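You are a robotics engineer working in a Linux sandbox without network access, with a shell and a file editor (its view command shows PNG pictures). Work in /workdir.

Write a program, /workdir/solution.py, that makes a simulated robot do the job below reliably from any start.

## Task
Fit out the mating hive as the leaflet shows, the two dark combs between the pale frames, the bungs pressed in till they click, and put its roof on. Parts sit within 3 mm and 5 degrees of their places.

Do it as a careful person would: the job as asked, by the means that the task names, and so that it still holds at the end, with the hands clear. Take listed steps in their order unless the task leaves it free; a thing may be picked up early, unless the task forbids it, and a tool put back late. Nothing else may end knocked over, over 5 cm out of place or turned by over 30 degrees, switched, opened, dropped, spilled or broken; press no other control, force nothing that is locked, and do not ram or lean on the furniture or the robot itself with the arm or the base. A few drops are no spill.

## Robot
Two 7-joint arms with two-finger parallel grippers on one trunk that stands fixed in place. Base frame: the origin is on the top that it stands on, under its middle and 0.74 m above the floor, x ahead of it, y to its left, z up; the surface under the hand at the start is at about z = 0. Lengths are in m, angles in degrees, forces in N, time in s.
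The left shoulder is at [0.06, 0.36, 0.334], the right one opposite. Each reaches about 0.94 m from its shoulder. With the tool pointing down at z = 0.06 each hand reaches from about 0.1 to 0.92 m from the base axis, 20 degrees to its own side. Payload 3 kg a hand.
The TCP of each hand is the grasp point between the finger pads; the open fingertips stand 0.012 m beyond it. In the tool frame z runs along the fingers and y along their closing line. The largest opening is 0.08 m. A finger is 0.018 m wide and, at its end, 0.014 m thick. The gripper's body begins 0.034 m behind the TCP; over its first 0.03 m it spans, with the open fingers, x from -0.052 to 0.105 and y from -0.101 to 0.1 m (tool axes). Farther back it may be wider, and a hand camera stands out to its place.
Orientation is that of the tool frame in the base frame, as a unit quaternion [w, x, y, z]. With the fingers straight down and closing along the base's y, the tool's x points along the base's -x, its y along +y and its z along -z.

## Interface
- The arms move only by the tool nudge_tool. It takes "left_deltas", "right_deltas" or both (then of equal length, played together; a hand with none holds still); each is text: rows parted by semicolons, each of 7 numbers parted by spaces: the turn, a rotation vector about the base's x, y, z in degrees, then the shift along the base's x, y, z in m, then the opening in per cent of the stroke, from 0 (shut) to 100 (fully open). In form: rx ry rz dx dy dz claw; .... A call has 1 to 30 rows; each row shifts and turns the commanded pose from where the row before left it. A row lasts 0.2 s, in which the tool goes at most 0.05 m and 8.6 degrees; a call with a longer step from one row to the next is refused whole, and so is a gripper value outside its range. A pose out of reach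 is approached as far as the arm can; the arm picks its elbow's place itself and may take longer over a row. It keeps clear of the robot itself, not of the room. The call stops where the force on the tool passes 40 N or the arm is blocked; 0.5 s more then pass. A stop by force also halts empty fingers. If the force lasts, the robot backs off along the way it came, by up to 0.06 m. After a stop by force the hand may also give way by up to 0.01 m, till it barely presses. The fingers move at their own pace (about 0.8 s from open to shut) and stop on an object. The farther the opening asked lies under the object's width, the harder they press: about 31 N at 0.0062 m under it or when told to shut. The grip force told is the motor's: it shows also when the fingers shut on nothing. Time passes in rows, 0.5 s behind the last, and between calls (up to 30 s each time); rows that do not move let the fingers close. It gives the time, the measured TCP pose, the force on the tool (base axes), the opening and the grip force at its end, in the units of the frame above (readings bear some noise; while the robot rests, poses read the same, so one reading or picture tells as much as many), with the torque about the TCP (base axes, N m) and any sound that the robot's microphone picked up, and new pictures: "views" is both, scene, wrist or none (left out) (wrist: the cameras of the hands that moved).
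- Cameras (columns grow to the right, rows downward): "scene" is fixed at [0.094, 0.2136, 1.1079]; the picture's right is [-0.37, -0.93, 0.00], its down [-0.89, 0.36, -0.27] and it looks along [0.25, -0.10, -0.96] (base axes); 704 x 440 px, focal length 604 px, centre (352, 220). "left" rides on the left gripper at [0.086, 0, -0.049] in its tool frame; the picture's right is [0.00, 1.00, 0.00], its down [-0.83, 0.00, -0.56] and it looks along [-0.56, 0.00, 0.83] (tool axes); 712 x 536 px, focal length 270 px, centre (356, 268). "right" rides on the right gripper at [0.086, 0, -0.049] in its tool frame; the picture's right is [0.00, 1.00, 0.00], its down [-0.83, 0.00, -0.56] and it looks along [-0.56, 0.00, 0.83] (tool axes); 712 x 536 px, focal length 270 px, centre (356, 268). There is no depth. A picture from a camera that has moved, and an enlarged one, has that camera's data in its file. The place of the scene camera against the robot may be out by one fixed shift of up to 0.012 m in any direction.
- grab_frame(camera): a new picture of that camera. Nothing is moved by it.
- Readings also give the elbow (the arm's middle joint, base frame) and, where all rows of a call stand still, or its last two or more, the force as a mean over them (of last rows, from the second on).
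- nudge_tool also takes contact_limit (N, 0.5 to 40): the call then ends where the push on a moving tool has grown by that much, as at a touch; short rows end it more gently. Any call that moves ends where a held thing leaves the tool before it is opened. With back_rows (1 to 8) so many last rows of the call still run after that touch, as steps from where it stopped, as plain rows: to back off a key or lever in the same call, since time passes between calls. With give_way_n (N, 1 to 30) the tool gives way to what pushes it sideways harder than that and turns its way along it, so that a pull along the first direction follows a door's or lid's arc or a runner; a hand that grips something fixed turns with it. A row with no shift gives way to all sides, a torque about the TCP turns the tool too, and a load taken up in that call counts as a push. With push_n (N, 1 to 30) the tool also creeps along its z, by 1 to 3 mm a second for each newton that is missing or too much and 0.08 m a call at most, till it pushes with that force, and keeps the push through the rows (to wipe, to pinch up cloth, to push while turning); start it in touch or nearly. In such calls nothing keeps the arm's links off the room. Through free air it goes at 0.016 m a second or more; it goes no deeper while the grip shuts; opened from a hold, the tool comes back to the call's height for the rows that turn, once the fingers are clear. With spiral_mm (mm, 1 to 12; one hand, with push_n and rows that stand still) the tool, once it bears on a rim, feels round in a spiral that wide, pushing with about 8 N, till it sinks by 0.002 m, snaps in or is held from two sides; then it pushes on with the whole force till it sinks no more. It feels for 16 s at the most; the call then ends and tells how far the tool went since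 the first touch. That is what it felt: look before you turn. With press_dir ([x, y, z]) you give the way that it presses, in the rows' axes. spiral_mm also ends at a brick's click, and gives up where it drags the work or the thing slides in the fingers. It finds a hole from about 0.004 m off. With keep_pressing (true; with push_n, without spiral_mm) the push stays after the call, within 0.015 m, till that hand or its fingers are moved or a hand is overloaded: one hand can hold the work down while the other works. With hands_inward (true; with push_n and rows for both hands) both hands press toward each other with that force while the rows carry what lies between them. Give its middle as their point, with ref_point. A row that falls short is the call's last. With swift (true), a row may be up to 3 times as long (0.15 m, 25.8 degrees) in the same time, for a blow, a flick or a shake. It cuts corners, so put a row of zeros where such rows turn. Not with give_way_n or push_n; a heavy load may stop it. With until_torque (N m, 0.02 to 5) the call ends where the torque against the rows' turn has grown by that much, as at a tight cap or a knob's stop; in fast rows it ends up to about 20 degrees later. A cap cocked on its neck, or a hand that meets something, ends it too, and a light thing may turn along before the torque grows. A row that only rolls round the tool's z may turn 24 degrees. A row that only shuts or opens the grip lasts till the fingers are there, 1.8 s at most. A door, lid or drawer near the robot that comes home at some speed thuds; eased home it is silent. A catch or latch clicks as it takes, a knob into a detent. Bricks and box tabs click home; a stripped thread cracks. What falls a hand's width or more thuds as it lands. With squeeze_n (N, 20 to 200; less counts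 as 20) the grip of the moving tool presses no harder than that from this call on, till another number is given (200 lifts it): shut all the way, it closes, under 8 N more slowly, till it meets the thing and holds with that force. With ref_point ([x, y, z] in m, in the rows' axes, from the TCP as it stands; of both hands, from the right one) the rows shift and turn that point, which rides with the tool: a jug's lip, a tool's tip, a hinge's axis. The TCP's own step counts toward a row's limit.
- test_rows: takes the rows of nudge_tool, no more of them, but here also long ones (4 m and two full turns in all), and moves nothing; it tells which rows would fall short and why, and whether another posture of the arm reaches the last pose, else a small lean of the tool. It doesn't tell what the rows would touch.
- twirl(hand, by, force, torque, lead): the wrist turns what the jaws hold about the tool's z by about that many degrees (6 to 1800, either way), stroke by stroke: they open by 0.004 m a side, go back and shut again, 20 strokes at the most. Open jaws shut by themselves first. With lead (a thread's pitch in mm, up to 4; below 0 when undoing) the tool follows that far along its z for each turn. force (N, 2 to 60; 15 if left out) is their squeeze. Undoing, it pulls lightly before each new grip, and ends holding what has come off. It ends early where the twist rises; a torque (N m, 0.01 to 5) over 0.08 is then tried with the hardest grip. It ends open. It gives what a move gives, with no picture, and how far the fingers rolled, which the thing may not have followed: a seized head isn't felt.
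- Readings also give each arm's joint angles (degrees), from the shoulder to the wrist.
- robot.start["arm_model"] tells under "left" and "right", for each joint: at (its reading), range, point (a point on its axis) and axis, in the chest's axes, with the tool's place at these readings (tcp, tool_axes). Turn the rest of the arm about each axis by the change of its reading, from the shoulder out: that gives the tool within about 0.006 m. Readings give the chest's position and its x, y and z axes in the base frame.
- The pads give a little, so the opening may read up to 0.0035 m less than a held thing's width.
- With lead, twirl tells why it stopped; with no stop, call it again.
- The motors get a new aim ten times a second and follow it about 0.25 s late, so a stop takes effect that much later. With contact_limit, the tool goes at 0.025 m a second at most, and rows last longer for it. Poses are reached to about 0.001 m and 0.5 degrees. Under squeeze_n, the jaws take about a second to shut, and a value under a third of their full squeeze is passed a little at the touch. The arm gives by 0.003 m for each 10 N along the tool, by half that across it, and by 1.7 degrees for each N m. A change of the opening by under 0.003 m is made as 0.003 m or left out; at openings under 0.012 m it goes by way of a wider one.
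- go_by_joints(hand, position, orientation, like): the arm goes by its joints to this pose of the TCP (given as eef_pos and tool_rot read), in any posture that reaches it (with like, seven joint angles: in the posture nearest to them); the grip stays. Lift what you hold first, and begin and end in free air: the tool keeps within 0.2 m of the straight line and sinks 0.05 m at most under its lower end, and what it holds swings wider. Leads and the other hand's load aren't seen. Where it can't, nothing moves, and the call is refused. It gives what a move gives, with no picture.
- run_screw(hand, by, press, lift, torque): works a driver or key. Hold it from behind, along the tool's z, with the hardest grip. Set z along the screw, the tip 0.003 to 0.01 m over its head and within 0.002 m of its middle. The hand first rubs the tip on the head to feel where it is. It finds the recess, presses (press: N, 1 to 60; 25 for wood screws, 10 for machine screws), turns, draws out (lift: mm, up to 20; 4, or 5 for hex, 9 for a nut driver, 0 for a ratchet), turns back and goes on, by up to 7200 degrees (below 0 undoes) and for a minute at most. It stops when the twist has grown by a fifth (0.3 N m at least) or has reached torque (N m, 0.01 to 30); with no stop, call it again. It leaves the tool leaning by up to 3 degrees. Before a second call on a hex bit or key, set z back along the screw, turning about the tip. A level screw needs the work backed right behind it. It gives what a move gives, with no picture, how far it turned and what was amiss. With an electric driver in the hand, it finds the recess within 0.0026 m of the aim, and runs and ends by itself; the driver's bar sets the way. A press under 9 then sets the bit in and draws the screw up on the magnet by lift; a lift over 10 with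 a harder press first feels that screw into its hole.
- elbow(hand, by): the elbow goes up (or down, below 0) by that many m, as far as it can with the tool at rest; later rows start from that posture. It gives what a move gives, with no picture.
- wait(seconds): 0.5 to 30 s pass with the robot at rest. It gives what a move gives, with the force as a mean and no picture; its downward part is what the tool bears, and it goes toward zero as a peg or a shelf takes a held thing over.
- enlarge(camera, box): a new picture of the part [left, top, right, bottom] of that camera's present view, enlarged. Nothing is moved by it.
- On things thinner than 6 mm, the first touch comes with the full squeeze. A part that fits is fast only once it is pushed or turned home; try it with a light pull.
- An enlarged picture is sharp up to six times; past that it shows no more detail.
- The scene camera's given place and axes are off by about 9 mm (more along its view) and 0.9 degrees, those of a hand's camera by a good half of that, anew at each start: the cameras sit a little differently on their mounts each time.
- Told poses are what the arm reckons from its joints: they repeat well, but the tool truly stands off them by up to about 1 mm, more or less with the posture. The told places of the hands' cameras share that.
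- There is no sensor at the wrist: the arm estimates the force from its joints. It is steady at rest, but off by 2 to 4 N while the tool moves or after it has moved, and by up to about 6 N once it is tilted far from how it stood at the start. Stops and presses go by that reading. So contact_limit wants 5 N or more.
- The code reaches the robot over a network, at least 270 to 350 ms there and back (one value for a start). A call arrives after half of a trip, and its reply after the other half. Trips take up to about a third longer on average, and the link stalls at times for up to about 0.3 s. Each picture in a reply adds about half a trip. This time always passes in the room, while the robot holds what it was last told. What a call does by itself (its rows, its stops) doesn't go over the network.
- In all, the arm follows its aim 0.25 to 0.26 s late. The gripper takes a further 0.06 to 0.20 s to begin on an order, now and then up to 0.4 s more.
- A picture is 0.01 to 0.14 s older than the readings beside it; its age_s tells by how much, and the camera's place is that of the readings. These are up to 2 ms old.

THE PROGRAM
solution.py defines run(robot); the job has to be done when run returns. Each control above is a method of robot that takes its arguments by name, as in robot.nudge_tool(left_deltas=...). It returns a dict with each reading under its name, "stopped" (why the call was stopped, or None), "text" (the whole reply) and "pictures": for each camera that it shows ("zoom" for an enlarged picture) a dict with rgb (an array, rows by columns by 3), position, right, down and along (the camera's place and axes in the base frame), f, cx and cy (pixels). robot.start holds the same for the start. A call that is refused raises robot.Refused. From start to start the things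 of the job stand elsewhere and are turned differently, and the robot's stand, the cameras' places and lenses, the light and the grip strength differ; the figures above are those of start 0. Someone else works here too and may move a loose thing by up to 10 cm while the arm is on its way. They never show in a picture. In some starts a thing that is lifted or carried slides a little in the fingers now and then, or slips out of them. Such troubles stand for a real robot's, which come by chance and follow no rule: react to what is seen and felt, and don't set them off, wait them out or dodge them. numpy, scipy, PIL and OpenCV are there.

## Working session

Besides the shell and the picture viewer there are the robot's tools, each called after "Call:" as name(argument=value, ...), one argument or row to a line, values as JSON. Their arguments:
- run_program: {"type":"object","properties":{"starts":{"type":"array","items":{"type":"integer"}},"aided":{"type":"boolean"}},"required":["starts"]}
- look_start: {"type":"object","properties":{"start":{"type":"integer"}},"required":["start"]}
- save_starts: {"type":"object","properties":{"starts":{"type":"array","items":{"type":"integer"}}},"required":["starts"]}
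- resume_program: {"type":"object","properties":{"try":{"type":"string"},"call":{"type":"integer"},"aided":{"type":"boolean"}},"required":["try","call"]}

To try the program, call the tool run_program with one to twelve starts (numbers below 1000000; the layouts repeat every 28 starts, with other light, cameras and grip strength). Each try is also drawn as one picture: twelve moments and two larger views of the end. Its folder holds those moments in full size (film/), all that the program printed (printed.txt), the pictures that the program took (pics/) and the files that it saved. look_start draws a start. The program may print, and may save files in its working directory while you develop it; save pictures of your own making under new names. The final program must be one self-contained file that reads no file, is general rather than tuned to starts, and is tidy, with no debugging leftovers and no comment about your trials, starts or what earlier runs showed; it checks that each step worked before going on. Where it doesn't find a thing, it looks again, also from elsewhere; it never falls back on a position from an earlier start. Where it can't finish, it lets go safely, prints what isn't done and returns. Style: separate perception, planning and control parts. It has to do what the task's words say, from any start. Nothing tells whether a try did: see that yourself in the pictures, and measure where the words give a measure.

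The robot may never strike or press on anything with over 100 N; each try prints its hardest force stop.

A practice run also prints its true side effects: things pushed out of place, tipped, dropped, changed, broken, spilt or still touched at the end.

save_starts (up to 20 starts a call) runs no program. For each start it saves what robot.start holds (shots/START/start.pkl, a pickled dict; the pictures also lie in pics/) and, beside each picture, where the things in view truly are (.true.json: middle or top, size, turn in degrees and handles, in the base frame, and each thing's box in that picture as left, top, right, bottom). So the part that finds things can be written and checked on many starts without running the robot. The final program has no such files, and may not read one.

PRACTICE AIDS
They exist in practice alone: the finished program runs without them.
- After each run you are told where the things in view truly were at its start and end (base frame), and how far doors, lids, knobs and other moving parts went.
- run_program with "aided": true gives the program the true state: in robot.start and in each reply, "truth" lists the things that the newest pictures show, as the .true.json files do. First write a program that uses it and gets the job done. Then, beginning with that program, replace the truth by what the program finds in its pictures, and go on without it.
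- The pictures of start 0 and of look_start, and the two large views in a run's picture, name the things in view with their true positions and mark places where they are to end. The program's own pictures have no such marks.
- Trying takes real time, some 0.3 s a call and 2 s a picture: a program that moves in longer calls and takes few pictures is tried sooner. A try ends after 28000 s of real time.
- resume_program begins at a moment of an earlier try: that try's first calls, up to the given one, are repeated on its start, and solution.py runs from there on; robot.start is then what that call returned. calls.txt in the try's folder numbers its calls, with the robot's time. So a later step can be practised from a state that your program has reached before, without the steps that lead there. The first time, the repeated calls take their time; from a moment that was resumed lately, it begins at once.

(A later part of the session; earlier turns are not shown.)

```bash
cd /workdir; cat src/g_control.py
```

```text
# =====================================================================================
# Control
# =====================================================================================

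class Link:
    """The robot's interface and its latest reply."""

    def __init__(self, robot):
        self.robot, self.reply = robot, robot.start
        self.clicks = 0

    def call(self, control, **arguments):
        try:
            reply = getattr(self.robot, control)(**arguments)
        except self.robot.Refused as refusal:
            raise OutOfReach(f"{control} was refused: {refusal}") from None
        self.clicks += any(sound in str(reply.get("heard")) for sound in ("click", "snap"))
        self.reply = {**self.reply, **reply}
        return self.reply


class Hand:
    """One arm with its gripper and camera."""

    STROKE = 0.08

    def __init__(self, link, name):
        self.link, self.name = link, name
        self.arm = Arm(link.reply["arm_model"][name], np.array(link.reply["chest position"]))
        self.side = np.sign(self.arm.shoulder[1])
        self.camera, self.mount = Camera(), inverse(self.tool) @ camera_pose(link.reply["pictures"][name])
        self.aim, self.opening = self.tool, self.STROKE
        self.load = self.grasp = self.origin = None  # what it holds, how, and where that lay
        self.stroke = None  # the straight way that the tool is on

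    def _reading(self, name):
        return np.array(self.link.reply[f"{self.name}_{name}"])

    @property
    def tool(self):
        pose = shift(*self._reading("eef_pos"))
        pose[:3, :3] = Rotation.from_quat(np.roll(self._reading("tool_rot"), -1)).as_matrix()
        return pose

    @property
    def joints(self):
        return self._reading("joint angles")

    @property
    def width(self):
        return float(self._reading("grip_width"))

    @property
    def force(self):
        return self._reading("force")

    @property
    def body(self):
        """The hand and what it holds, in the tool frame."""
        held = [self.load.shape.boxes.at(inverse(self.grasp.tool))] if self.load else []
        return Boxes.join([hand_boxes(self.width)] + held)

    @property
    def load_pose(self):
        return self.tool @ inverse(self.grasp.tool)

    def load_middles(self, tools):
        """Where the middle of the load is at several poses of the tool."""
        return tools[:, :3] @ inverse(self.grasp.tool) @ np.r_[self.load.shape.middle, 1]

    @property
    def holds_on(self):
        return self.width > MM and abs(self.width - self.grasp.hold.width * MM + MM) < 4 * MM

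    def go(self, posture, tool=None):
        """Go to a posture by the joints; in two halves if the robot finds no way for the whole."""
        try:
            self._go(posture, tool)
        except OutOfReach:
            self._go((self.joints + posture) / 2)
            self._go(posture, tool)

    def _go(self, posture, tool=None):
        tool = self.arm.tool(posture) if tool is None else tool
        reply = self.link.call("go_by_joints", hand=self.name, position=tool[:3, 3].tolist(), like=posture.tolist(),
                               orientation=np.roll(Rotation.from_matrix(tool[:3, :3]).as_quat(), 1).tolist())
        arrived = not reply["stopped"] and gap(tool, self.tool)[0] < 0.01
        self.aim = tool if arrived else self.tool
        self.check_load()
        if not arrived:
            raise Trouble(f"the {self.name} arm didn't arrive: {reply['stopped']}")

    def play(self, poses, **options):
        """Move through poses, one a row. Returns why it stopped early, or None."""
        for first in range(0, len(poses), 30):
            way = [self.aim] + poses[first:first + 30]
            rows = [(*rotation_between(a, b), *(b - a)[:3, 3], 100 * self.opening / self.STROKE)
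                    for a, b in zip(way, way[1:])]
            text = "; ".join(" ".join(f"{value:.6f}" for value in row) for row in rows)
            reply = self.link.call("nudge_tool", **{f"{self.name}_deltas": text}, views="none", **options)
            self.aim = way[-1]
            if reply["stopped"] or "out of reach" in reply["text"]:
                fine = [pose for a, b in zip(way, way[1:]) for pose in line(a, b, step=0.25 * MM)]
                self.aim = min(fine, key=lambda pose: np.linalg.norm((pose - self.tool)[:3, 3]))
            self.check_load()
            if reply["stopped"] and "blocked" not in reply["stopped"]:
                return reply["stopped"]
            if reply["stopped"] or "out of reach" in reply["text"]:
                raise OutOfReach(f"the {self.name} hand can't reach its aim")
        return None

    def move(self, pose, step=0.03):
        """Move straight through free air."""
        reason = self.play(line(self.aim, pose, step, angle=6.0))
        if reason:
            raise Trouble(f"the {self.name} hand was stopped: {reason}")
        if gap(self.aim, self.tool)[0] > 1.5 * MM:
            self.aim = self.tool

    def feel(self, poses, force=6.0, step=0.004):
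        """Move slowly through poses. Returns whether a touch ended the move."""
        way = [self.aim] + poses
        reason = self.play([pose for a, b in zip(way, way[1:]) for pose in line(a, b, step, 2.0)], contact_limit=force)
        return reason is not None

    def rub(self, poses, depth, press):
        """Feel down by up to a depth, press on a little, and go through poses at that height. Returns if it did."""
        if not self.feel([raised(self.aim, -depth)], 5.0, 0.7 * MM):
            return False
        pressed = raised(self.aim, -press)
        way = line(self.aim, pressed, 0.6 * MM) + [raised(pose, (pressed - pose)[2, 3]) for pose in poses]
        return not self.play(way + [raised(way[-1], press + MM)], contact_limit=22.0)

    def spiral(self, width, force):
        """Press down and feel round until the load sinks into a hole."""
        self.play([self.aim], push_n=force, spiral_mm=width / MM, press_dir=[0, 0, -1])
        self.aim = self.tool

    def trimmed(self, pose):
        """The aim that brings the tool to a pose, given how far it now lags its aim."""
        aim = pose.copy()
        aim[:3, :3] = self.aim[:3, :3] @ self.tool[:3, :3].T @ pose[:3, :3]
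        return shift(*(self.aim - self.tool)[:3, 3]) @ aim

    def set_opening(self, opening):
        self.opening = float(np.clip(opening, 0.0, self.STROKE))
        self.play([self.aim])

    def grip(self, thing, grasp):
        self.set_opening(0.0)
        self.grasp = grasp
        if not self.holds_on or self.width > (grasp.hold.width + 1.8) * MM:
            self.set_opening(grasp.opening)
            raise Trouble(f"the {self.name} hand missed the {thing.name}")
        self.load, self.origin, thing.pose = thing, thing.pose, None

    def let_go(self, spare=None):
        self.load = None
        self.set_opening(self.grasp.opening if spare is None else self.grasp.hold.width * MM + spare)

    def check_load(self):
        if self.load and not self.holds_on:
            thing = self.load
            thing.lost_at = self.load_middles(self.tool[None])[0]
            self.let_go()
            raise Slip(f"the {thing.name} slipped out of the {self.name} hand")

    def look(self, other):
        """A picture by this hand's camera."""
        picture = self.link.call("grab_frame", camera=self.name)["pictures"][self.name]
        return View(picture, self.camera, self._screens(other))

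    def _screens(self, other):
        """The parts of the robot that can be in this camera's way."""
        own = Boxes.join([finger_boxes(self.width).grown(MM), Boxes.of([(-33, 26, -105, 105, -125, -34)])])
        centres = np.vstack([self.arm.spheres(self.joints)[Arm.TRUNK], other.arm.spheres(other.joints)])
        radii = np.r_[Arm.RADII[Arm.TRUNK], Arm.RADII]
        links = Boxes(centres, np.tile(np.eye(3), (len(radii), 1, 1)), np.outer(radii, np.ones(3)))
        return Boxes.join([own.at(self.tool), links, hand_boxes(other.width).at(other.tool), Scene.POST, Scene.FEET])
```

```bash
cd /workdir; cat src/b_things.py
```

```text
# =====================================================================================
# The things of the job
# =====================================================================================
# Every shape is drawn in mm as it stands in the finished hive: origin under its middle,
# x toward the hive's back, y along the hive, z up.

def both_sides(material, *span, axis):
    mirrored = list(span)
    mirrored[2 * axis:2 * axis + 2] = -span[2 * axis + 1], -span[2 * axis]
    return [(material, *span), (material, *mirrored)]


def walls(material, x, y, thickness, bottom, top):
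    return (both_sides(material, x - thickness, x, -y, y, bottom, top, axis=0)
            + both_sides(material, thickness - x, x - thickness, y - thickness, y, bottom, top, axis=1))


def spread(low, high, step):
    count = max(1, int(round((high - low) / step)))
    return low + (np.arange(count) + 0.5) * (high - low) / count


def columns(rows):
    return [np.array(column) for column in zip(*rows)]


@dataclass
class Resting:
    """One way in which a shape lies on the table, with coloured points that then show and one at its middle."""
    pose: np.ndarray
    points: np.ndarray
    normals: np.ndarray
    materials: np.ndarray
    mark: np.ndarray
    mark_material: str


@dataclass
class Skin:
    """Points spread evenly over a shape's faces, and which of them show from each of some directions."""
    points: np.ndarray
    normals: np.ndarray
    materials: np.ndarray
    exposure: np.ndarray

    def exposed(self, directions):
        return self.exposure[tuple(np.rint(3 * directions + 3).astype(int).T)]


class Shape:
    """Boxes with materials, and the points on their edges and faces that a camera can check."""

    def __init__(self, blocks, labels=(), step=5, symmetry=2):
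        self.boxes = self.screens = self.bulk = Boxes.of([block[1:] for block in blocks])
        self.step, self.material, self.symmetry = step * MM, blocks[0][0], symmetry
        main = Boxes.of([block[1:] for block in blocks if block[0] == self.material]).corners()
        self.extent = main.min(0), main.max(0)
        self.paint = Boxes.of([block[1:] for block in [*blocks, *labels]]), [block[0] for block in [*blocks, *labels]]
        self.edges, self.faces = [], []
        for index, block in enumerate(blocks):
            self._add_block(block[0], self.boxes.centres[index], self.boxes.halves[index])
        for material, *span in labels:
            self._add_label(material, Boxes.of([span]))
        self.middle = np.mean(self.extent, axis=0)

    def _free(self, points):
        return self.boxes.distance(points) > 0

    def _add_block(self, material, centre, half):
        axes = np.eye(3)
        for k in range(3):
            i, j = (k + 1) % 3, (k + 2) % 3
            for a, b in itertools.product((-1, 1), repeat=2):
                one, two = a * axes[i], b * axes[j]
                points = centre + (one + two) * half + np.outer(spread(-half[k], half[k], self.step), axes[k])
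                convex = np.all([self._free(points + 1e-4 * d) for d in (one + two, one - two, two - one)], axis=0)
                self.edges += [(p, axes[k], one, two, material, True) for p in points[convex]]
            grid = np.array([u * axes[i] + v * axes[j] for u in spread(-half[i], half[i], 2 * self.step)
                             for v in spread(-half[j], half[j], 2 * self.step)])
            for normal in (axes[k], -axes[k]):
                points = centre + normal * half + grid
                self.faces += [(p, normal, material, 4 * half[i] * half[j] / len(grid))
                               for p in points[self._free(points + 1e-4 * normal)]]

    def _add_label(self, material, label):
        centre, half, axes = label.centres[0], label.halves[0], np.eye(3)
        self.faces = [(p, n, material if label.distance(p[None])[0] < 1e-4 else m, a) for p, n, m, a in self.faces]
        for k in (0, 1):
            for side in (axes[1 - k], -axes[1 - k]):
                for along in spread(-half[k], half[k], self.step):
                    rim = unit(axes[2] + 0.01 * side)
                    self.edges.append((centre + side * half + along * axes[k], axes[k], axes[2], rim, material, True))

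    def add_ring(self, material, y, z, radius, slopes, crease=True):
        """A round edge between two faces whose normals rise by so many degrees from the outward direction."""
        for spin in about("z", spread(0, 2 * np.pi, 0.14)):
            normals = [spin @ turn("y", -slope)[:3, 0] for slope in slopes]
            self.edges.append(((radius * spin[:, 0] + [0, y, z]) * MM, spin[:, 1], *normals, material, crease))

    def add_cylinder(self, material, radius, bottom, top):
        angles = np.linspace(0, 2 * np.pi, 25)
        radials = np.stack([np.cos(angles), np.sin(angles), 0 * angles], axis=1)
        for one, two in zip(radials, radials[1:]):
            radial, arc = unit(one + two), radius * angles[1]
            for z in spread(bottom, top, 2.5):
                self.edges.append(((radial * radius + Z * z) * MM, Z, one, two, material, False))
                self.faces.append(((radial * radius + Z * z) * MM, radial, material, 2.5 * arc * MM ** 2))
            self.faces += [((radial * radius * share + Z * z) * MM, normal, material, radius * arc / 4 * MM ** 2)
                           for share in (0.5, 0.87) for z, normal in ((top, Z), (bottom, -Z))]

    def _surround(self):
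        """Points just outside the outline, each with the normals of the two faces that meet there."""
        half, axes, rows = np.ptp(self.extent, axis=0) / 2, np.eye(3), []
        for k, a, b in itertools.product(range(3), (-1, 1), (-1, 1)):
            one, two = a * axes[(k + 1) % 3], b * axes[(k + 2) % 3]
            rows += [(self.middle + (one + two) * (half + max(4 * MM, 0.06 * half.max())) + along * axes[k], one, two)
                     for along in spread(-half[k], half[k], half.max() / 2)]
        return columns(rows)

    def _resting(self, pose, sides, focus):
        points, normals, materials, _ = columns(self.faces)
        up = pose[2, :3]
        top = (normals @ up > 0.5) & ~self.screens.hide(self.middle + 100 * up, points + MM * normals)
        outer = (np.abs(normals @ up) < 0.5) & (((points - self.middle) * normals).sum(1) > 0)
        groups = [top & (materials == material) for material in sorted(set(materials[top]))]
        groups += [outer & (materials == self.material)] * sides
        random = np.random.default_rng(0)
        chosen = np.concatenate([random.choice(np.nonzero(group)[0], 24 if self.material in materials[group] else 10)
                                 for group in groups])
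        mark = np.argmin(np.linalg.norm(np.cross(points - self.middle - np.array(focus) * MM, up), axis=1) + ~top)
        return Resting(pose, points[chosen], normals[chosen], materials[chosen], points[mark], materials[mark])

    def finish(self, rests=(np.eye(4),), sides=False, focus=(0, 0, 0)):
        """Rests are the ways in which it can lie; with sides, its walls show better than its top."""
        self.edges, self.surround = columns(self.edges), self._surround()
        self.rests = [self._resting(pose, sides, focus) for pose in rests]
        return self

    def resting(self, pose):
        return max(self.rests, key=lambda rest: rest.pose[2, :3] @ pose[2, :3])

    def is_at_rest(self, pose):
        """Whether a pose is one of those in which it lies at the start."""
        difference = self.resting(pose).pose[2] - pose[2]
        return np.linalg.norm(difference[:3]) < 0.04 and abs(difference[3]) < 3 * MM

    def half_turns(self, pose):
        """The poses that fill the same outline as this one but differ from it."""
        axes = "xyz" if self.symmetry == 1 else "x"
        return [pose @ shift(*self.middle) @ turn(axis, 180) @ shift(*-self.middle) for axis in axes]

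    def turned_like(self, pose, other):
        """Of the poses that are the same as one by its symmetry, the nearest to another. A bung is round."""
        angles = range(0, 360, 3 if self is BUNG else 360 // self.symmetry)
        return min((pose @ turn("z", angle) for angle in angles), key=lambda option: gap(option, other)[1])

    def right_way_up(self, pose):
        """The excluder is the same either way up."""
        return self.half_turns(pose)[0] if self is EXCLUDER and pose[2, 2] < -0.3 else pose

    @cached_property
    def skin(self):
        *faces, areas = columns(self.faces)
        chosen = np.searchsorted(np.cumsum(areas), spread(0, areas.sum(), areas.sum() / 240))
        points, normals, materials = (column[chosen] for column in faces)
        exposure = [~self.screens.hide(self.middle + 0.35 * unit(np.array(direction)), points + MM * normals)
                    for direction in itertools.product(range(-3, 4), repeat=3)]
        return Skin(points, normals, materials, np.reshape(exposure, (7, 7, 7, -1)))


HIVE_RIM = 137
GROOVE = -42
NOTCHES = (-16, 20, 56, 92)
HOLES = (-75, 75)
IN_RACK = [shift(z=8 * MM)]


def hive_shape():
    blocks = walls("yellow", 82, 127, 6, 0, HIVE_RIM) + [("yellow", -76, 76, -121, 121, 0, 12)]
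    blocks += both_sides("liner", -68, 68, 113, 121, 12, 125, axis=1)
    blocks += both_sides("liner", 68, 76, -121, GROOVE - 3.5, 12, 125, axis=0)
    blocks += both_sides("liner", 68, 76, GROOVE + 3.5, 121, 12, 114, axis=0)
    starts = [GROOVE + 3.5] + [y + 11 for y in NOTCHES]
    for start, end in zip(starts, [y - 11 for y in NOTCHES] + [121]):
        blocks += both_sides("liner", 68, 76, start, end, 114, 125, axis=0)
    blocks += [("yellow", -117, -82, -50, 50, 6, 12)]
    blocks += both_sides("metal", -87, -82, 30.5, 38, 12, 70.5, axis=1)
    blocks += both_sides("metal", -90, -87, 23, 38, 12, 70.5, axis=1)
    return Shape(blocks, step=6, symmetry=1).finish(sides=True)


def frame_shape(label, wax):
    blocks = [("pale", -75, 75, -10, 10, 90, 100), ("liner", -55, 55, -7, 7, 0, 7), (wax, -55, 55, -3, 3, 7, 90)]
    blocks += both_sides("liner", 55, 61.5, -7, 7, 0, 90, axis=0)
    return Shape(blocks, [(label, -20, 20, -7, 7, 100, 100.1)], step=4).finish(IN_RACK)


def crown_shape():
    shape = Shape([("pine", -75, 75, -120, 120, 0, 6), ("cork", -7, 7, -35, 35, 6, 26)], step=6)
    for y in HOLES:
        shape.add_ring("pine", y, 6, 12.5, (90, 180))
        shape.faces = [face for face in shape.faces if np.hypot(face[0][0], face[0][1] - y * MM) > 14 * MM]
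    return shape.finish()


def bung_shape():
    """Of its rounded head only the outline shows as an edge."""
    shape = Shape([("cork", -17, 17, -17, 17, 7, 23), ("cork", -11, 11, -11, 11, 0, 7)], symmetry=12)
    shape.edges, shape.faces = [], []
    slabs = Boxes.of([(-16.2, 16.2, -4.3, 4.3, 7.2, 22), (-10.4, 10.4, -2.8, 2.8, 0, 8)])
    shape.screens = slabs.along([turn("z", angle) for angle in range(0, 180, 30)])
    shape.bulk = Boxes.of([(-15, 15, -15, 15, 7, 23)])
    shape.add_cylinder("cork", 17, 7, 22.5)
    shape.add_cylinder("cork", 11, 0, 7)
    shape.add_ring("cork", 0, 0, 11, (-90, 0))
    for z, radius, slopes in ((6.9, 17, (-50, 0)), (21.8, 17, (0, 45)), (23, 15.8, (45, 90))):
        shape.add_ring("cork", 0, z, radius, slopes, crease=False)
    return shape.finish()


def roof_shape():
    blocks = [("metal", -90, 90, -135, 135, 42, 44), ("cork", -8, 8, -45, 45, 44, 64)]
    return Shape(blocks + walls("yellow", 90, 135, 6, 0, 42), step=7).finish()


def rack_shape():
    blocks = [("brown", -60, 60, -125, 125, 0, 8)]
    for y, half in ((-100, 3.5), (-60, 4), (-20, 8), (20, 8), (60, 8), (100, 8)):
        blocks += [("brown", -60, 60, y + side * half, y + side * (half + 7), 8, 28) for side in (-1, 1)]
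    return Shape(blocks, step=10, symmetry=1).finish(focus=(0, -110, 0))


def leaflet_shape():
    """A card that leans back from its foot line; only its margins are plain paper."""
    shape = Shape([("paper", -3, 0, -210, 210, 0, 315)], step=12, symmetry=1)
    shape.faces = [face for face in shape.faces if abs(face[0][1]) > 0.19 or face[0][2] < 0.02]
    return shape.finish([turn("y", 33)])


def gate_shape():
    """It lies tilted on its knob, or flat with the knob up."""
    rests = [shift(z=1.9 * MM) @ turn("y", -75.9), shift(z=2 * MM) @ turn("y", 90)]
    blocks = [("metal", -2, 2, -30, 30, 0, 100), ("red", -21.7, -2, -9, 9, 79.7, 98.5)]
    return Shape(blocks, step=3, symmetry=1).finish(rests)


def feeder_shape():
    blocks = walls("white", 66.5, 31.5, 3, 0, 105)
    blocks += [("white", -63.5, 63.5, -28.5, 28.5, 0, 3), ("white", -6, 6, -28.5, 28.5, 85, 105)]
    shape = Shape(blocks, step=4)
    shape.bulk = Boxes.of([(-66.5, 66.5, -31.5, 31.5, 0, 105)])
    return shape.finish(sides=True)


HIVE = hive_shape()
GATE = gate_shape()
EXCLUDER = Shape([("blue", -75, 75, -3, 3, 0, 112)], step=4).finish(IN_RACK, sides=True)
FEEDER = feeder_shape()
COMB = frame_shape("red", "comb")
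FOUNDATION = frame_shape("white", "wax")
CROWN = crown_shape()
BUNG = bung_shape()
ROOF = roof_shape()
RACK = rack_shape()
LEAFLET = leaflet_shape()


PALM = Boxes.of([(-23, 23, -103, 103, -60, -34), (-33, 33, -105, 105, -125, -60), (-54, 0, -20, 20, -85, -40),
                 (72, 114, -16, 16, -80, -36), (30, 90, -8, 8, -100, -60), (-47, 47, -47, 47, -200, -100)])


@lru_cache(64)
def finger_boxes(opening):
    inner = opening / MM / 2
    blocks = (both_sides("", -9, 9, inner, inner + 14, -5, 12, axis=1)
              + both_sides("", -10, 10, inner + 6, inner + 20, -14, -5, axis=1)
              + both_sides("", -11, 11, inner + 6, inner + 27, -34, -14, axis=1))
    return Boxes.of([block[1:] for block in blocks])


@lru_cache(64)
def hand_boxes(opening):
    """Fingers, body, camera and wrist in the tool frame."""
    return Boxes.join([finger_boxes(opening), PALM])


@dataclass(eq=False)
class Hold:
    """A place to pinch a thing, in its own frame and in mm."""
    point: tuple
    axis: np.ndarray  # the closing line
    width: float
    depth: float  # how far the fingertips reach below the point
    spare: float  # opening beyond the width on the way in
    cost: float = 0.0
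    fits: bool = False  # whether the thing can be put in its seat by this hold
    tilts: tuple = (0, 15, -15, 30, -30, 38, 45)
    flips: tuple = (1, -1)


@dataclass(eq=False)
class Thing:
    name: str
    shape: Shape
    holds: list = ()
    seat: np.ndarray = None  # its place in the hive's frame
    stops: tuple = ()  # heights over the seat (mm) just before it enters something narrow
    lays: list = ()  # the ways in which it can be set on the bare table
    pads: list = ()  # points (mm) over which the fingertips can press to slide it on the table
    finger_floor: float = 0.0  # the height in the hive (mm) under which there is no room for the fingers beside it
    slack: float = 4.3  # how far (mm) over its seat a touch counts as having arrived
    standoff: float = 0.0  # how far (mm) it keeps off the hive's front wall down to its first stop
    pose: np.ndarray = None  # None while it is in a hand or isn't found
    lost_at: np.ndarray = None  # the point where it was when it went missing
    clicked: bool = False

    @property
    def boxes(self):
        return self.shape.boxes.at(self.pose)

    @property
    def middle(self):
        return apply(self.pose, self.shape.middle)

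    @property
    def upright(self):
        return self.pose is not None and self.pose[2, 2] > 0.95

    @property
    def may_sink(self):
        """Whether it can fall to the bottom of the hive, where no hand can get at it."""
        return self.shape in (GATE, EXCLUDER, FEEDER, COMB, FOUNDATION)

    def lose(self):
        """Note that it isn't seen where it was. The hive keeps its place until it is seen elsewhere."""
        if self.pose is not None:
            self.lost_at, self.pose = self.middle, self.pose if self.shape is HIVE else None

    @contextmanager
    def imagined_at(self, pose):
        present, self.pose = self.pose, pose
        try:
            yield
        finally:
            self.pose = present


def seat_at(x, y, z):
    return shift(x * MM, y * MM, z * MM)


def gate():
    holds = [Hold((-14, 0, 89), Y, 18, 7.5, 22, fits=True, tilts=(0, -5, -10, -15), flips=(1,))]
    holds += [Hold((0, 0, z), Y, 60, 12, spare, abs(z - 50) / 30 + (20 - spare) / 8)
              for z in (50, 35, 65, 20) for spare in (20, 10)]
    holds += [Hold((0, y, z), X, 4, 5, 16, 1) for y, z in ((-20, 30), (20, 30), (0, 10))]
    return Thing("gate", GATE, holds, seat_at(-84.2, 0, 12), (66,), [rest.pose for rest in GATE.rests],
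                 [(0, 0, z) for z in (50, 70, 30)], standoff=7)


def excluder():
    holds = [Hold((x, 0, 102), Y, 6, depth, 14, (10 - depth) / 8 + abs(x) / 20, True)
             for x in (0, -20, 20, -45, 45) for depth in (10, 6)]
    holds += [Hold((x, 0, z), Y, 6, 6, 14, 1) for x, z in itertools.product((-65, 0, 65), (10, 56, 102))]
    pads = [(x, 0, z) for x, z in itertools.product((0, -40, 40), (56, 30, 82))]
    return Thing("excluder", EXCLUDER, holds, seat_at(0, GROOVE, 12), (131,), pads=pads)


def feeder():
    holds = [Hold((0, 0, 100), X, 12, depth, 20, (15 - depth) / 8, True) for depth in (15, 11)]
    holds += [Hold((x, 0, 100), Y, 63, depth, 16, 1 + abs(x) / 30 + (17 - depth) / 5)
              for x in (0, -30, 30) for depth in (17, 6)]
    holds += [Hold((x, 0, z), Y, 63, 10, 16, 3) for x, z in ((-58, 85), (58, 85), (-58, 20), (58, 20), (0, 8))]
    holds += [Hold((x, y, 100), axis, 3, 10, 16, 3)
              for x, y, axis in ((-65, 0, X), (65, 0, X), (-20, -30, Y), (-20, 30, Y), (20, -30, Y), (20, 30, Y))]
    return Thing("feeder", FEEDER, holds, seat_at(0, -79, 12), (131,), [np.eye(4)], [(0, 0, 52), (0, 0, 90)])


def frame(name, shape, notch):
    holds = [Hold((x, 0, 95), Y, 20, depth, spare, cost + abs(x) / 20, True)
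             for x in (0, -35, 35) for depth, spare, cost in ((7, 6, 0), (2, 4, 3))]
    holds += [Hold((x, 0, 95), Z, 10, 8, 14) for x in (-73.5, 73.5)]
    holds += [Hold((x, y, 95), Z, 10, 2.7, 14, 2) for x in (-40, 0, 40) for y in (-7, 7)]
    holds += [Hold((x, 0, z), Y, 14, 5, 10, 1) for x, z in ((-58, 45), (58, 45), (-58, 10), (58, 10), (0, 4))]
    lays = [shift(z=10 * MM) @ turn("x", angle) for angle in (90, -90)]
    pads = [(0, 0, 95), (-58, 0, 45), (58, 0, 45), (0, 0, 4)]
    return Thing(name, shape, holds, seat_at(0, notch, 24), (123, 28), lays, pads, 126 if shape is FOUNDATION else 0)


def crown_board():
    pads = [(0, 0, 16)] + [(x, y, 3) for x in (-45, 45) for y in (0, -85, 85)]
    return Thing("crown board", CROWN, [Hold((0, 0, 16), X, 14, 7, 24, fits=True)], seat_at(0, 0, 125), (22,),
                 [np.eye(4)], pads)


def bung(name, hole):
    holds = [Hold((0, 0, 15), turn("z", angle)[:3, 0], 34, 5.5, 16, fits=True) for angle in range(0, 180, 30)]
    holds += [Hold((0, 0, 11.5), Z, 23, 5, 16, 1)]
    return Thing(name, BUNG, holds, seat_at(0, hole, 124), (25,), [np.eye(4)], [(0, 0, 15)], slack=10)


def roof():
    holds = [Hold((0, 0, 54), X, 16, 7, 24, fits=True)] + [Hold((x, 0, 10), X, 6, 12, 20, 2) for x in (-87, 87)]
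    return Thing("roof", ROOF, holds, seat_at(0, 0, 121), (40,), [np.eye(4)], [(0, 0, 54)])


def job_parts():
    """The parts in the leaflet's order."""
    return [gate(), excluder(), feeder(), frame("first comb", COMB, NOTCHES[1]), frame("second comb", COMB, NOTCHES[2]),
            frame("first pale frame", FOUNDATION, NOTCHES[0]), frame("second pale frame", FOUNDATION, NOTCHES[3]),
            crown_board(), bung("first bung", HOLES[0]), bung("second bung", HOLES[1]), roof()]


class Scene:
    """Where the things are, as far as they have been seen."""

    TABLE = Boxes.of([(-400, 1400, -1400, 1400, -100, 0)])
    POST = Boxes.join([Boxes.of([(-100, 60, -55, 55, 0, 80), (-100, 90, -30, 30, 80, 130)]),
                       Boxes.of([(-25, 25, -22, 22, 0, 1000)]).at(shift(-0.005, 0, 0.12) @ turn("y", -10))])
    FEET = Boxes.of([(-100, 135, y - 60, y + 60, 0, 140) for y in (-360, 360)]
                    + [(-100, 90, y - 95, y + 95, 0, 50) for y in (-360, 360)])
    UNSEEN = Boxes.of([(150, 900, -800, 800, 0, 170), (620, 900, -800, 800, 0, 270)])
    WALLS = Boxes.of([(-900, 900, -1100, -880, 0, 1200), (500, 700, -1000, 1000, 0, 250)])

    def __init__(self):
        self.hive, self.rack, self.leaflet = Thing("hive", HIVE), Thing("rack", RACK), Thing("leaflet", LEAFLET)
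        self.parts = job_parts()
        self.gate, self.excluder, self.feeder, *frames, self.crown, first_bung, second_bung, self.roof = self.parts
        self.things = [self.hive, self.leaflet, self.roof, self.excluder, *frames, self.rack, self.crown, self.feeder,
                       first_bung, second_bung, self.gate]  # the plainest first, since they hide the others
        self.fitted = []
        self.centre = None  # where the hive stood at first, in the middle of the table

    def work_area(self):
        return (0.08, self.centre[1] - 0.68), (self.centre[0] + 0.47, self.centre[1] + 0.68)

    def set_pose(self, thing, pose):
        """Nothing reaches into the table, and the hive takes the parts in it along."""
        if pose is None:
            return thing.lose()
        pose = raised(thing.shape.right_way_up(pose), -min(thing.shape.screens.at(pose).corners()[:, 2].min(), 0))
        for part in self.fitted if thing is self.hive else ():
            part.pose = pose @ part.seat
        thing.pose = pose

    def known(self, without=()):
        return [thing for thing in self.things if thing.pose is not None and thing not in without]

    def obstacles(self, without=(), table=True):
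        walls = self.WALLS.at(shift(0.35, 0.2) if self.centre is None else shift(*self.centre))
        fixed = [self.POST, self.FEET, walls] + [self.TABLE] * table + [self.UNSEEN] * (self.leaflet.pose is None)
        return Boxes.join(fixed + [thing.boxes for thing in self.known(without)])

    def screens(self, without=()):
        """What can hide a thing from a camera."""
        return Boxes.join(thing.shape.bulk.at(thing.pose) for thing in self.known(without))

    def solids(self, without=()):
        """What nothing can reach into."""
        return Boxes.join([self.TABLE] + [thing.shape.screens.at(thing.pose) for thing in self.known(without)])

    def paint(self, without=()):
        """The boxes of the table and of the things whose colours are known, and their materials."""
        things = self.known([*without, self.leaflet])
        table = Boxes.of([(-70, self.centre[0] / MM + 500, -690, 690, -100, 0)]).at(shift(y=self.centre[1]))
        return (Boxes.join([table] + [thing.shape.paint[0].at(thing.pose) for thing in things]),
                ["table"] + [material for thing in things for material in thing.shape.paint[1]])

    def pits(self, load):
        """The spaces over the things into which a load must not fall."""
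        things = [self.hive] * load.may_sink + [self.rack, self.feeder] * (load is self.gate)
        spans = [(thing.pose, thing.shape.extent[1] / MM + 25) for thing in things if thing.upright]
        return [Boxes.of([(-x, x, -y, y, 0, 2000)]).at(pose) for pose, (x, y, _) in spans]

    def leans(self, part):
        """Whether a part touches another thing, and so may rest on it."""
        return part.boxes.clearance(Boxes.join(thing.boxes for thing in self.known([part]))) < 2.5 * MM

    def twins(self, part):
        """The parts of the same shape that are still to be fitted, itself among them."""
        return [twin for twin in self.parts if twin.shape is part.shape and twin not in self.fitted]

    def count_fitted(self, part):
        part.pose = self.hive.pose @ part.seat
        self.fitted.append(part)

    def seats(self, part, hive=None):
        """The poses, all alike by its symmetry, in which a part sits in the hive."""
        seat = (self.hive.pose if hive is None else hive) @ part.seat
        return [seat @ turn("z", angle) for angle in range(0, 360, 360 // part.shape.symmetry)]
```

```bash
cd /workdir; cat dev/hook.py dev/resume.sh dev/mk.sh dev/build.sh; sed -n 1,110p src/e_arm.py | grep -n "def \|^class\|^[A-Z]" 
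```

```text
# ---- development hook
import pickle as _pickle, time as _time
from PIL import Image as _Image
np.set_printoptions(precision=2, suppress=True, linewidth=200)
_LOG = open("log.txt", "w")
_COUNT = [0]
def LOG(*a):
    print(*a, file=_LOG, flush=True)
def _show(T):
    return f"{(T[:3,3]*1000).round(1)} {Rotation.from_matrix(T[:3,:3]).as_euler('xyz',degrees=True).round(2)}"
def _true_pose(t):
    n,c,yaw=t['name'],np.array(t['centre']),t['yaw']
    if n=='mating hive': return shift(c[0],c[1],0)@turn('z',yaw+90)@shift(.0175,0,0)
    if n=='entrance gate': return shift(*c)@turn('z',yaw+90)@turn('y',-t['tilt'])@shift(0.01,0,-.05)
    if n=='leaflet': return shift(c[0],c[1],0)@turn('z',yaw+90)@shift(-.0965,0,0)@turn('y',33)
    return shift(c[0],c[1],t['foot_top_z'][0])@turn('z',yaw+90)
_NAMES={'mating hive':['hive'],'frame rack':['rack'],'leaflet':['leaflet'],'entrance gate':['gate'],'queen excluder':['excluder'],'syrup feeder':['feeder'],'comb frame':['first comb','second comb'],'foundation frame':['first pale frame','second pale frame'],'crown board':['crown board'],'cork bung':['first bung','second bung'],'hive roof':['roof']}
def _use_truth(sc,tr):
    by={t.name:t for t in sc.things}; used={}
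    for t in sorted(tr,key=lambda t:t['centre'][1]):
        k=used.get(t['name'],0); used[t['name']]=k+1
        if k<len(_NAMES[t['name']]): by[_NAMES[t['name']][k]].pose=_true_pose(t)
_call = Link.call
def _logged(self, control, **k):
    _COUNT[0] += 1
    try:
        r = _call(self, control, **k)
    except Trouble as e:
        LOG(f"#{_COUNT[0]} REFUSED", e); raise
    h = k.get("hand") or k.get("camera") or ("left" if "left_deltas" in k else "right")
    if control in ("grab_frame", "enlarge"):
        LOG(f"#{_COUNT[0]} t={r['t']} {control} {h}")
    else:
        n = k.get(h + "_deltas", "").count(";") + 1
        extra = {a: b for a, b in k.items() if a not in ("hand", "position", "orientation", "like", "views", "left_deltas", "right_deltas")}
        snd = [l for l in r["text"].split("\n") if any(w in l.lower() for w in ("heard", "click", "thud", "reach", "short", "spiral", "left the", "sank", "felt"))]
        if k.get("like") is not None and np.abs(np.array(r[h+'_joint angles']) - k['like']).max() > 4: snd.append(f"LIKE {np.array(k['like']).round()} GOT {np.array(r[h+'_joint angles']).round()}")
        LOG(f"#{_COUNT[0]} t={r['t']} {control[:5]} {h[0]} n={n} {extra or ''} p={np.array(r[h+'_eef_pos'])*1000} F={np.array(r[h+'_force'])} M={np.array(r[h+'_torque'])} w={r[h+'_grip_width']*1000:.1f} {(r['stopped'] or '').replace('the force on the tool changed by as much as was asked','TOUCH').split('; the commanded')[0]} {[l for l in snd if l != r['stopped']] or ''}")
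    return r
Link.call = _logged
_View_init = View.__init__
def _saving(self, picture, camera, screens):
    _View_init(self, picture, camera, screens)
    self.tag = _COUNT[0]
    r = {k: v for k, v in _LINK[0].reply.items() if k not in ("pictures",)}
    picture = {**picture, "rgb": cv2.imencode(".jpg", picture["rgb"], [cv2.IMWRITE_JPEG_QUALITY, 97, cv2.IMWRITE_JPEG_SAMPLING_FACTOR, cv2.IMWRITE_JPEG_SAMPLING_FACTOR_444])[1]}
    _pickle.dump(dict(P=picture, reply=r, offset=camera.offset.copy(), screens=(screens.centres, screens.axes, screens.halves),
                      poses={t.name: t.pose for t in _SCENE[0].things}), open(f"v{_COUNT[0]:03d}.pkl", "wb"))
View.__init__ = _saving
_LINK, _SCENE = [None], [None]
_Link_init, _Scene_init = Link.__init__, Scene.__init__
def _li(self, robot): _Link_init(self, robot); _LINK[0] = self
def _si(self): _Scene_init(self); _SCENE[0] = self
Link.__init__, Scene.__init__ = _li, _si
import functools as _ft, builtins as _bi
def print(*a, **k):
    if "file" not in k: LOG("PRINT", *a)
    _bi.print(*a, **k)
def _rel(A, B):
    d = inverse(A) @ B
    return f"d={(d[:3,3]*1000).round(2)} r={Rotation.from_matrix(d[:3,:3]).as_rotvec(degrees=True).round(2)}"
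_SHAPES = {id(v): k for k, v in list(globals().items()) if isinstance(v, Shape)}
_fit_edges, _QUIET = fit_edges, [0]
def fit_edges(shape, pose, views, screens, frame, sigma):
    f = _fit_edges(shape, pose, views, screens, frame, sigma)
    if not _QUIET[0]:
        LOG(f"    fit {_SHAPES[id(shape)]} s={sigma[0]} sup={f.support:.2f} n={f.count} {_rel(pose, f.pose)} -> {_show(f.pose)}")
        _pickle.dump((_SHAPES[id(shape)], pose, f.pose, frame, sigma, (screens.centres, screens.axes, screens.halves), views[-1].camera.offset), open(f"v{views[-1].tag:03d}.fits", "ab"))
    return f
def _quiet(owner, name, after=None):
    f = getattr(owner, name) if owner else globals()[name]
    def g(*a, **k):
        _QUIET[0] += 1; t0 = _time.process_time()
        try: r = f(*a, **k)
        finally: _QUIET[0] -= 1
        if after: after(r, _time.process_time() - t0, *a)
        return r
    setattr(owner, name, g) if owner else globals().__setitem__(name, g)
_quiet(None, "calibrate", lambda r, t, cam, *a: LOG("  calib", r is not None and _show(r), cam.offset * 1000))
_quiet(Search, "best", lambda r, t, s, *a: LOG(f"  best {_SHAPES[id(s.shape)]} sup={r.support:.2f} col={r.colour:.2f} n={r.count} {_show(r.pose)} {t:.1f}s"))
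_quiet(FreeSearch, "best", lambda r, t, s, *a: LOG(f"  free {_SHAPES[id(s.shape)]} " + (f"sup={r.support:.2f} col={r.colour:.2f} n={r.count} {_show(r.pose)} mid {apply(r.pose, s.shape.middle)*1000}" if r else "none") + f" {t:.1f}s"))
_quiet(Watch, "notice_changes", lambda r, t, *a: r and LOG("  changes", [x.name for x in r]))
def _plan_log(r, t, *a):
    thing, p = r
    if isinstance(p, Slide): LOG(f"PLAN slide {thing.name} {p.hand.name} cost {p.cost:.1f} {_rel(thing.pose, p.motion @ thing.pose)} {t:.1f}s")
    else: LOG(f"PLAN {'fit' if p.final else 'relay'} {thing.name} {p.hand.name} cost {p.cost:.1f} tilt {np.degrees(np.arcsin(p.place.contact[2,0])):.0f} {'' if p.pick else 'FROM HAND'} {p.grasp.hold.point} w{p.grasp.hold.width} {'MEET' if p.meeting else ''} {t:.1f}s")
_quiet(Planner, "next_move", _plan_log)
_next_move = Planner.next_move
def _kept_move(self, part):
    sc = self.scene
    _pickle.dump(dict(poses={t.name: t.pose for t in sc.things}, centre=sc.centre, fitted=[t.name for t in sc.fitted], call=_COUNT[0], part=part.name, seats={t.name: t.seat for t in sc.parts},
                      reply={k: v for k, v in _LINK[0].reply.items() if k != 'pictures'}, held=[(h.load.name, h.load.holds.index(h.grasp.hold), h.grasp.tool) if h.load else None for h in self.hands],
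                      hands=[(h.camera.offset, h.camera.table_colour, h.mount, h.aim, h.opening) for h in self.hands]), open(f"state_{_COUNT[0]:04d}.pkl", "wb"))
    if part.pose is not None and not part.shape.is_at_rest(part.pose): LOG(f"LIES {part.name} #{_COUNT[0]} mid {(part.middle*1000).round()} up {part.pose[2,:3].round(2)}")
    return _next_move(self, part)
Planner.next_move = _kept_move
def _announce(name):
    f = getattr(Job, name)
    def g(*a, **k):
        LOG("STEP", name); return f(*a, **k)
    setattr(Job, name, g)
for _n in ("take", "hand_over", "insert", "press_home", "press_with_fingertips", "sits_right", "put_back", "stand_clear", "slide", "set_down", "preview_seat", "look_round", "tip_up"):
    if hasattr(Job, _n): _announce(_n)
_do_step = Job.do_step
def _saved_step(self, part):
    if part in self.scene.fitted: return
    _pickle.dump(dict(poses={t.name: t.pose for t in self.scene.things}, centre=self.scene.centre, fitted=[t.name for t in self.scene.fitted], call=_COUNT[0], reply={k: v for k, v in self.link.reply.items() if k != 'pictures'},
                      hands=[(h.camera.offset, h.camera.table_colour, h.mount, h.aim, h.opening) for h in self.hands]), open(f"state{len(self.scene.fitted):02d}.pkl", "wb"))
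    LOG(f"==== {part.name} (after call {_COUNT[0]})")
    return _do_step(self, part)
Job.do_step = _saved_step
#!/bin/sh
# usage: resume.sh RUN NN [extra.py] -> solution.py that goes on from state NN of a run; prints the call to resume from
cd /workdir
cat > /tmp/probe_resume.py <<EOP

_RUN, _STATE = "/workdir/runs/$1", "$2"
def resumed_job(robot):
    import glob
    st = _pickle.load(open(f"{_RUN}/state{_STATE}.pkl", "rb"))
    last = st.get("reply") or _pickle.load(open(f"{_RUN}/v{st['call']:03d}.pkl", "rb"))["reply"]
    class R:
        Refused = robot.Refused
        start = {**last, **{k: v for k, v in robot.start.items() if k != "pictures"}, "pictures": {h: dict(position=[0,0,0], right=[1,0,0], down=[0,1,0], along=[0,0,1]) for h in HANDS}}
        def __getattr__(self, n): return getattr(robot, n)
    job = Job(R())
    _COUNT[0] = st["call"]
    by = {t.name: t for t in job.scene.things}
    for n, p in st["poses"].items(): by[n].pose = p
    job.scene.centre, job.scene.fitted = st["centre"], [by[n] for n in st["fitted"]]
    for h, (off, col, mount, aim, opening) in zip(job.hands, st["hands"]):
        h.camera.offset, h.camera.table_colour, h.mount, h.aim, h.opening = off, col, mount, aim, opening
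    job.survey = lambda: None
    return job
def run(robot):
    resumed_job(robot).run()
EOP
cat /tmp/probe_resume.py $3 > /tmp/probe_all.py
sh dev/mk.sh /tmp/probe_all.py
python3 -c "import pickle;print('call',pickle.load(open('runs/$1/state$2.pkl','rb'))['call'])"
#!/bin/sh
# usage: mk.sh [probe.py]  -> solution.py with the development hook
cd /workdir; cat src/*.py > dev/sol.py; cat src/*.py dev/hook.py $1 > solution.py; python3 -m py_compile solution.py
#!/bin/sh
cd /workdir; cat src/*.py > dev/sol.py
5:class Arm:
18:    def __init__(self, model, chest):
24:    def links(self, joints):
29:    def tool(self, joints):
36:    def spheres(self, joints):
50:    def follow(self, joints, poses):
67:    def postures(self, tool):
90:    def strain(self, joints):
100:    def easy_postures(self, tool, count=8):
```

```bash
cd /workdir; cat dev/fake.py; cat dev/case.py; cat dev/top.py | head -40; cat dev/flat.py
```

```text
# kinematic dry run of the whole job on the truth: finds route / planning troubles
from plan import *
import sol, io, contextlib
class FakeLink:
    def __init__(s): s.reply=dict(START); s.clicks=0
class KinHand(Hand):
    def __init__(s,link,name,rng):
        s.q=np.array(START[name+'_joint angles']); s.w=.08; s.rng=rng; s.link=link; s.name=name
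        s.arm=Arm(START['arm_model'][name],np.array(START['chest position'])); s.moves=0
        s.side=np.sign(s.arm.shoulder[1]); s.camera=Camera(); s.mount=inverse(toolpose(START,name))@camera_pose(START['pictures'][name])
        s.aim,s.opening=s.tool,.08; s.load=s.grasp=s.origin=s.stroke=None
    tool=property(lambda s:s.arm.tool(s.q)); joints=property(lambda s:s.q); width=property(lambda s:s.w); holds_on=property(lambda s:True)
    def go(s,posture,tool=None):
        s.q=posture if tool is None else s.arm.follow(posture[None],[tool]*3)[0,-1]; s.aim=s.tool; s.moves+=1
    def play(s,poses,**o):
        s.q=s.arm.follow(s.q[None],poses)[0,-1]; s.aim=poses[-1]; s.w=s.opening
        if (s.q<s.arm.limits[:,0]-1).any() or (s.q>s.arm.limits[:,1]+1).any(): print('LIMIT',s.name,s.q.round())
        if o.get('contact_limit')==5.0: s.q=s.arm.follow(s.q[None],[raised(s.aim,.006)])[0,-1]; s.aim=s.tool; return 'touch'
        if o.get('contact_limit')==24.0: s.link.clicks+=1
        if o.get('contact_limit')==6.0 and s.load:
            low=s.load.shape.boxes.at(s.load_pose).corners()[:,2].min()
            if low<-.002: s.q=s.arm.follow(s.q[None],[raised(s.aim,.003)])[0,-1]; s.aim=s.tool; return 'touch'
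    def grip(s,thing,grasp): Hand.grip(s,thing,grasp); s.w=grasp.hold.width*MM
    def look(s,other): return None
class FakeWatch:
    def follow(s,*a): return True
    def notice_changes(s,*a): return []
    def steady_pose(s,thing,*a): return thing.pose
    def free_pose(s,shape,guesses,*a): return guesses[0]
    def offered_pose(s,shape,guess,view): return guess
    def find(s,*a): return False
def make_job(sc,seed=0):
    rng=np.random.default_rng(seed); j=Job.__new__(Job); j.link=FakeLink(); j.scene=sc; j.attempts=[]
    j.hands=[KinHand(j.link,h,rng) for h in HANDS]; j.planner=Planner(sc,j.hands); j.watch=FakeWatch(); j.survey=lambda:None
    for h in j.hands: h.go(j.planner.rest(h))
    return j
def one(a):
    s,seed=a; rng=np.random.default_rng(seed); sc=full_scene(s); sc.centre=sc.centre*[1,1,0]
    if s==16: sc.gate.pose=shift(.469,-.018,.012)@turn('z',-13+90)@turn('y',90)@shift(.01,0,-.05)
    if sc.leaflet.pose is None: sc.leaflet.pose=shift(*sc.centre)@shift(.313,0,0)@turn("y",33)
    for t in sc.things: t.pose=shift(*rng.normal(0,.0007,2))@t.pose@turn('z',rng.normal(0,.2))
    j=make_job(sc,seed); out=io.StringIO(); t0=time.time(); j.sits_right=lambda *a:True
    with contextlib.redirect_stdout(out): j.run()
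    return f"{s} {time.time()-t0:.0f}s go={sum(h.moves for h in j.hands)} "+out.getvalue().replace('The hive is fitted out.','OK').replace('\n',' | ')[:600]
if __name__=='__main__':
    from multiprocessing import Pool
    seed=int(sys.argv[1])
    for r in Pool(2).imap(one,[(s,seed) for s in list(map(int,sys.argv[2:])) or range(28)]): print(r,flush=True)
# case.py RUN/START:call ... -> plan from a saved state
from fake import *
import glob
def case(a):
    r,n=a.split(':'); d=glob.glob(f'/workdir/runs/{r.split("/")[0]}_start{r.split("/")[1]}')[0]
    st=pickle.load(open(f'{d}/state_{int(n):04d}.pkl','rb')); sc=Scene(); by={t.name:t for t in sc.things}
    for k,p in st['poses'].items(): by[k].pose=p
    for k,p in st['seats'].items():
        if k in by: by[k].seat=p
    sc.centre,sc.fitted=st['centre'],[by[k] for k in st['fitted']]
    j=make_job(sc)
    for h,held in zip(j.hands,st['held']):
        h.q=np.array(st['reply'][h.name+'_joint angles']); h.aim=h.tool
        if held:
            h.load=by[held[0]]; h.grasp=Grasp(h.load.holds[min(held[1],len(h.load.holds)-1)],held[2],0); h.w=h.grasp.hold.width*MM
    return j,by[st['part']]
def show(T): return f"{(T[:3,3]*1000).round()} up {T[2,:3].round(2)}"
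def tell(thing,p):
    if isinstance(p,Slide): return f"slide {thing.name} {p.hand.name} cost {p.cost:.1f} by {((apply(p.motion,thing.middle)-thing.middle)*1000).round()} turn {rotation_between(np.eye(4),p.motion)[2]:.0f}"
    if not isinstance(p,Transfer): return f"{type(p).__name__} {thing.name} {p.hand.name} cost {p.cost:.1f}"
    return f"{'fit' if p.final else 'relay'} {thing.name} {p.hand.name} cost {p.cost:.1f} {p.grasp.hold.point} w{p.grasp.hold.width} {'MEET' if p.meeting else ''} {'' if p.final else show(p.target)}"
def one_case(a):
    j,part=case(a); t0=time.time()
    try: r=tell(*j.planner.next_move(part))
    except Trouble as e: r='NOWAY'
    return f"{a} {part.name}: {r} {time.time()-t0:.0f}s"
if __name__=='__main__':
    from multiprocessing import Pool
    for r in Pool(2).imap(one_case,sys.argv[1:]): print(r,flush=True)
from plan import *
def plan_image(sc,title,extra=(),k=520,x0=.0,x1=.85,half=.55):
    hy=sc.hive.pose[1,3]; W,H=int(2*half*k),int((x1-x0)*k); im=np.full((H,W,3),255,np.uint8)
    def px(p): return np.stack([(hy+half-p[:,1])*k,(x1-p[:,0])*k],1).astype(np.int32)
    for t in sc.known():
        cv2.polylines(im,[cv2.convexHull(px(t.boxes.corners()))],True,(0,0,0) if t.name!='gate' else (0,0,255),1,cv2.LINE_AA)
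        if t.name=='gate': cv2.circle(im,tuple(px(apply(t.pose,[[-.012,0,.088]]))[0].tolist()),4,(0,0,255),-1)
    for y in (.36,-.36): cv2.circle(im,tuple(px(np.array([[.06,y,0]]))[0].tolist()),int(.07*k),(150,150,150),2)
    cv2.circle(im,tuple(px(np.array([[.0,0,0]]))[0].tolist()),int(.06*k),(50,50,50),2)
    for b in extra: cv2.polylines(im,[cv2.convexHull(px(b.corners()))],True,(255,0,0),1,cv2.LINE_AA)
    cv2.putText(im,title,(5,20),0,.6,(0,120,0),2); cv2.rectangle(im,(0,0),(W-1,H-1),(0,0,0))
    return im
if __name__=='__main__':
    grid([plan_image(full_scene(int(s)),s) for s in sys.argv[1:]],3,'/tmp/m.jpg',w=1500)
# flat.py SEED [layouts] : excluder laid flat near its way from rack to hive; follow the planner's moves
from case import *
def one(a):
    s,seed=a; rng=np.random.default_rng(seed*100+s); sc=full_scene(s); sc.centre=sc.centre*[1,1,0]
    if sc.leaflet.pose is None: sc.leaflet.pose=shift(*sc.centre)@shift(.313,0,0)@turn("y",33)
    sc.count_fitted(sc.gate); part=sc.excluder; a0,b0=part.middle,sc.hive.pose[:3,3]
    for _ in range(3000):
        p=a0+rng.uniform(0,.8)*(b0-a0)+rng.normal(0,.08,3)
        part.pose=shift(p[0],p[1],.003)@turn('z',rng.uniform(0,360))@turn('x',90)@shift(z=-.056)
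        if part.boxes.clearance(sc.obstacles([part],False))>.002: break
    j=make_job(sc); out=[]; t0=time.time(); start=(part.middle*1000).round()
    for _ in range(6):
        try: thing,p=j.planner.next_move(part)
        except Trouble: out.append('NOWAY'); break
        if isinstance(p,Slide):
            thing.pose=p.motions[-1]@thing.pose; out.append('dock' if len(p.motions)>1 else 'draw')
            if len(p.motions)>1: 
                w=min((w for w in sc.walls()),key=lambda w:part.boxes.distance((w[1]@shift(y=np.clip((inverse(w[1])@shift(*part.middle))[1,3],-w[2],w[2])))[None,:3,3])[0])
                thing.pose=shift(*.002*w[1][:3,0])@thing.pose
        elif isinstance(p,Tipping): b=p.berth; sc.set_pose(part,b.hinge(90)@inverse(b.edge)@part.pose); out.append(f'tip:{b.wall.name}{b.depth*1000:.0f}')
        elif p.final: out.append('OK'); break
        else: thing.pose=p.target; out.append('relay:'+thing.name)
    if out[-1]!='OK':
        pickle.dump(dict(poses={t.name:t.pose for t in sc.things},centre=sc.centre,fitted=['gate'],part='excluder',seats={},held=[None,None],reply={h.name+'_joint angles':h.joints for h in j.hands}),open(f'/workdir/runs/999_start0/state_{seed*100+s:04d}.pkl','wb'))
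    return f"{s} {start[:2]} {' '.join(out)} {time.time()-t0:.0f}s"
if __name__=='__main__':
    from multiprocessing import Pool
    os.makedirs('/workdir/runs/999_start0',exist_ok=True)
    for r in Pool(2).imap(one,[(s,int(sys.argv[1])) for s in list(map(int,sys.argv[2:])) or range(28)]): print(r,flush=True)
```

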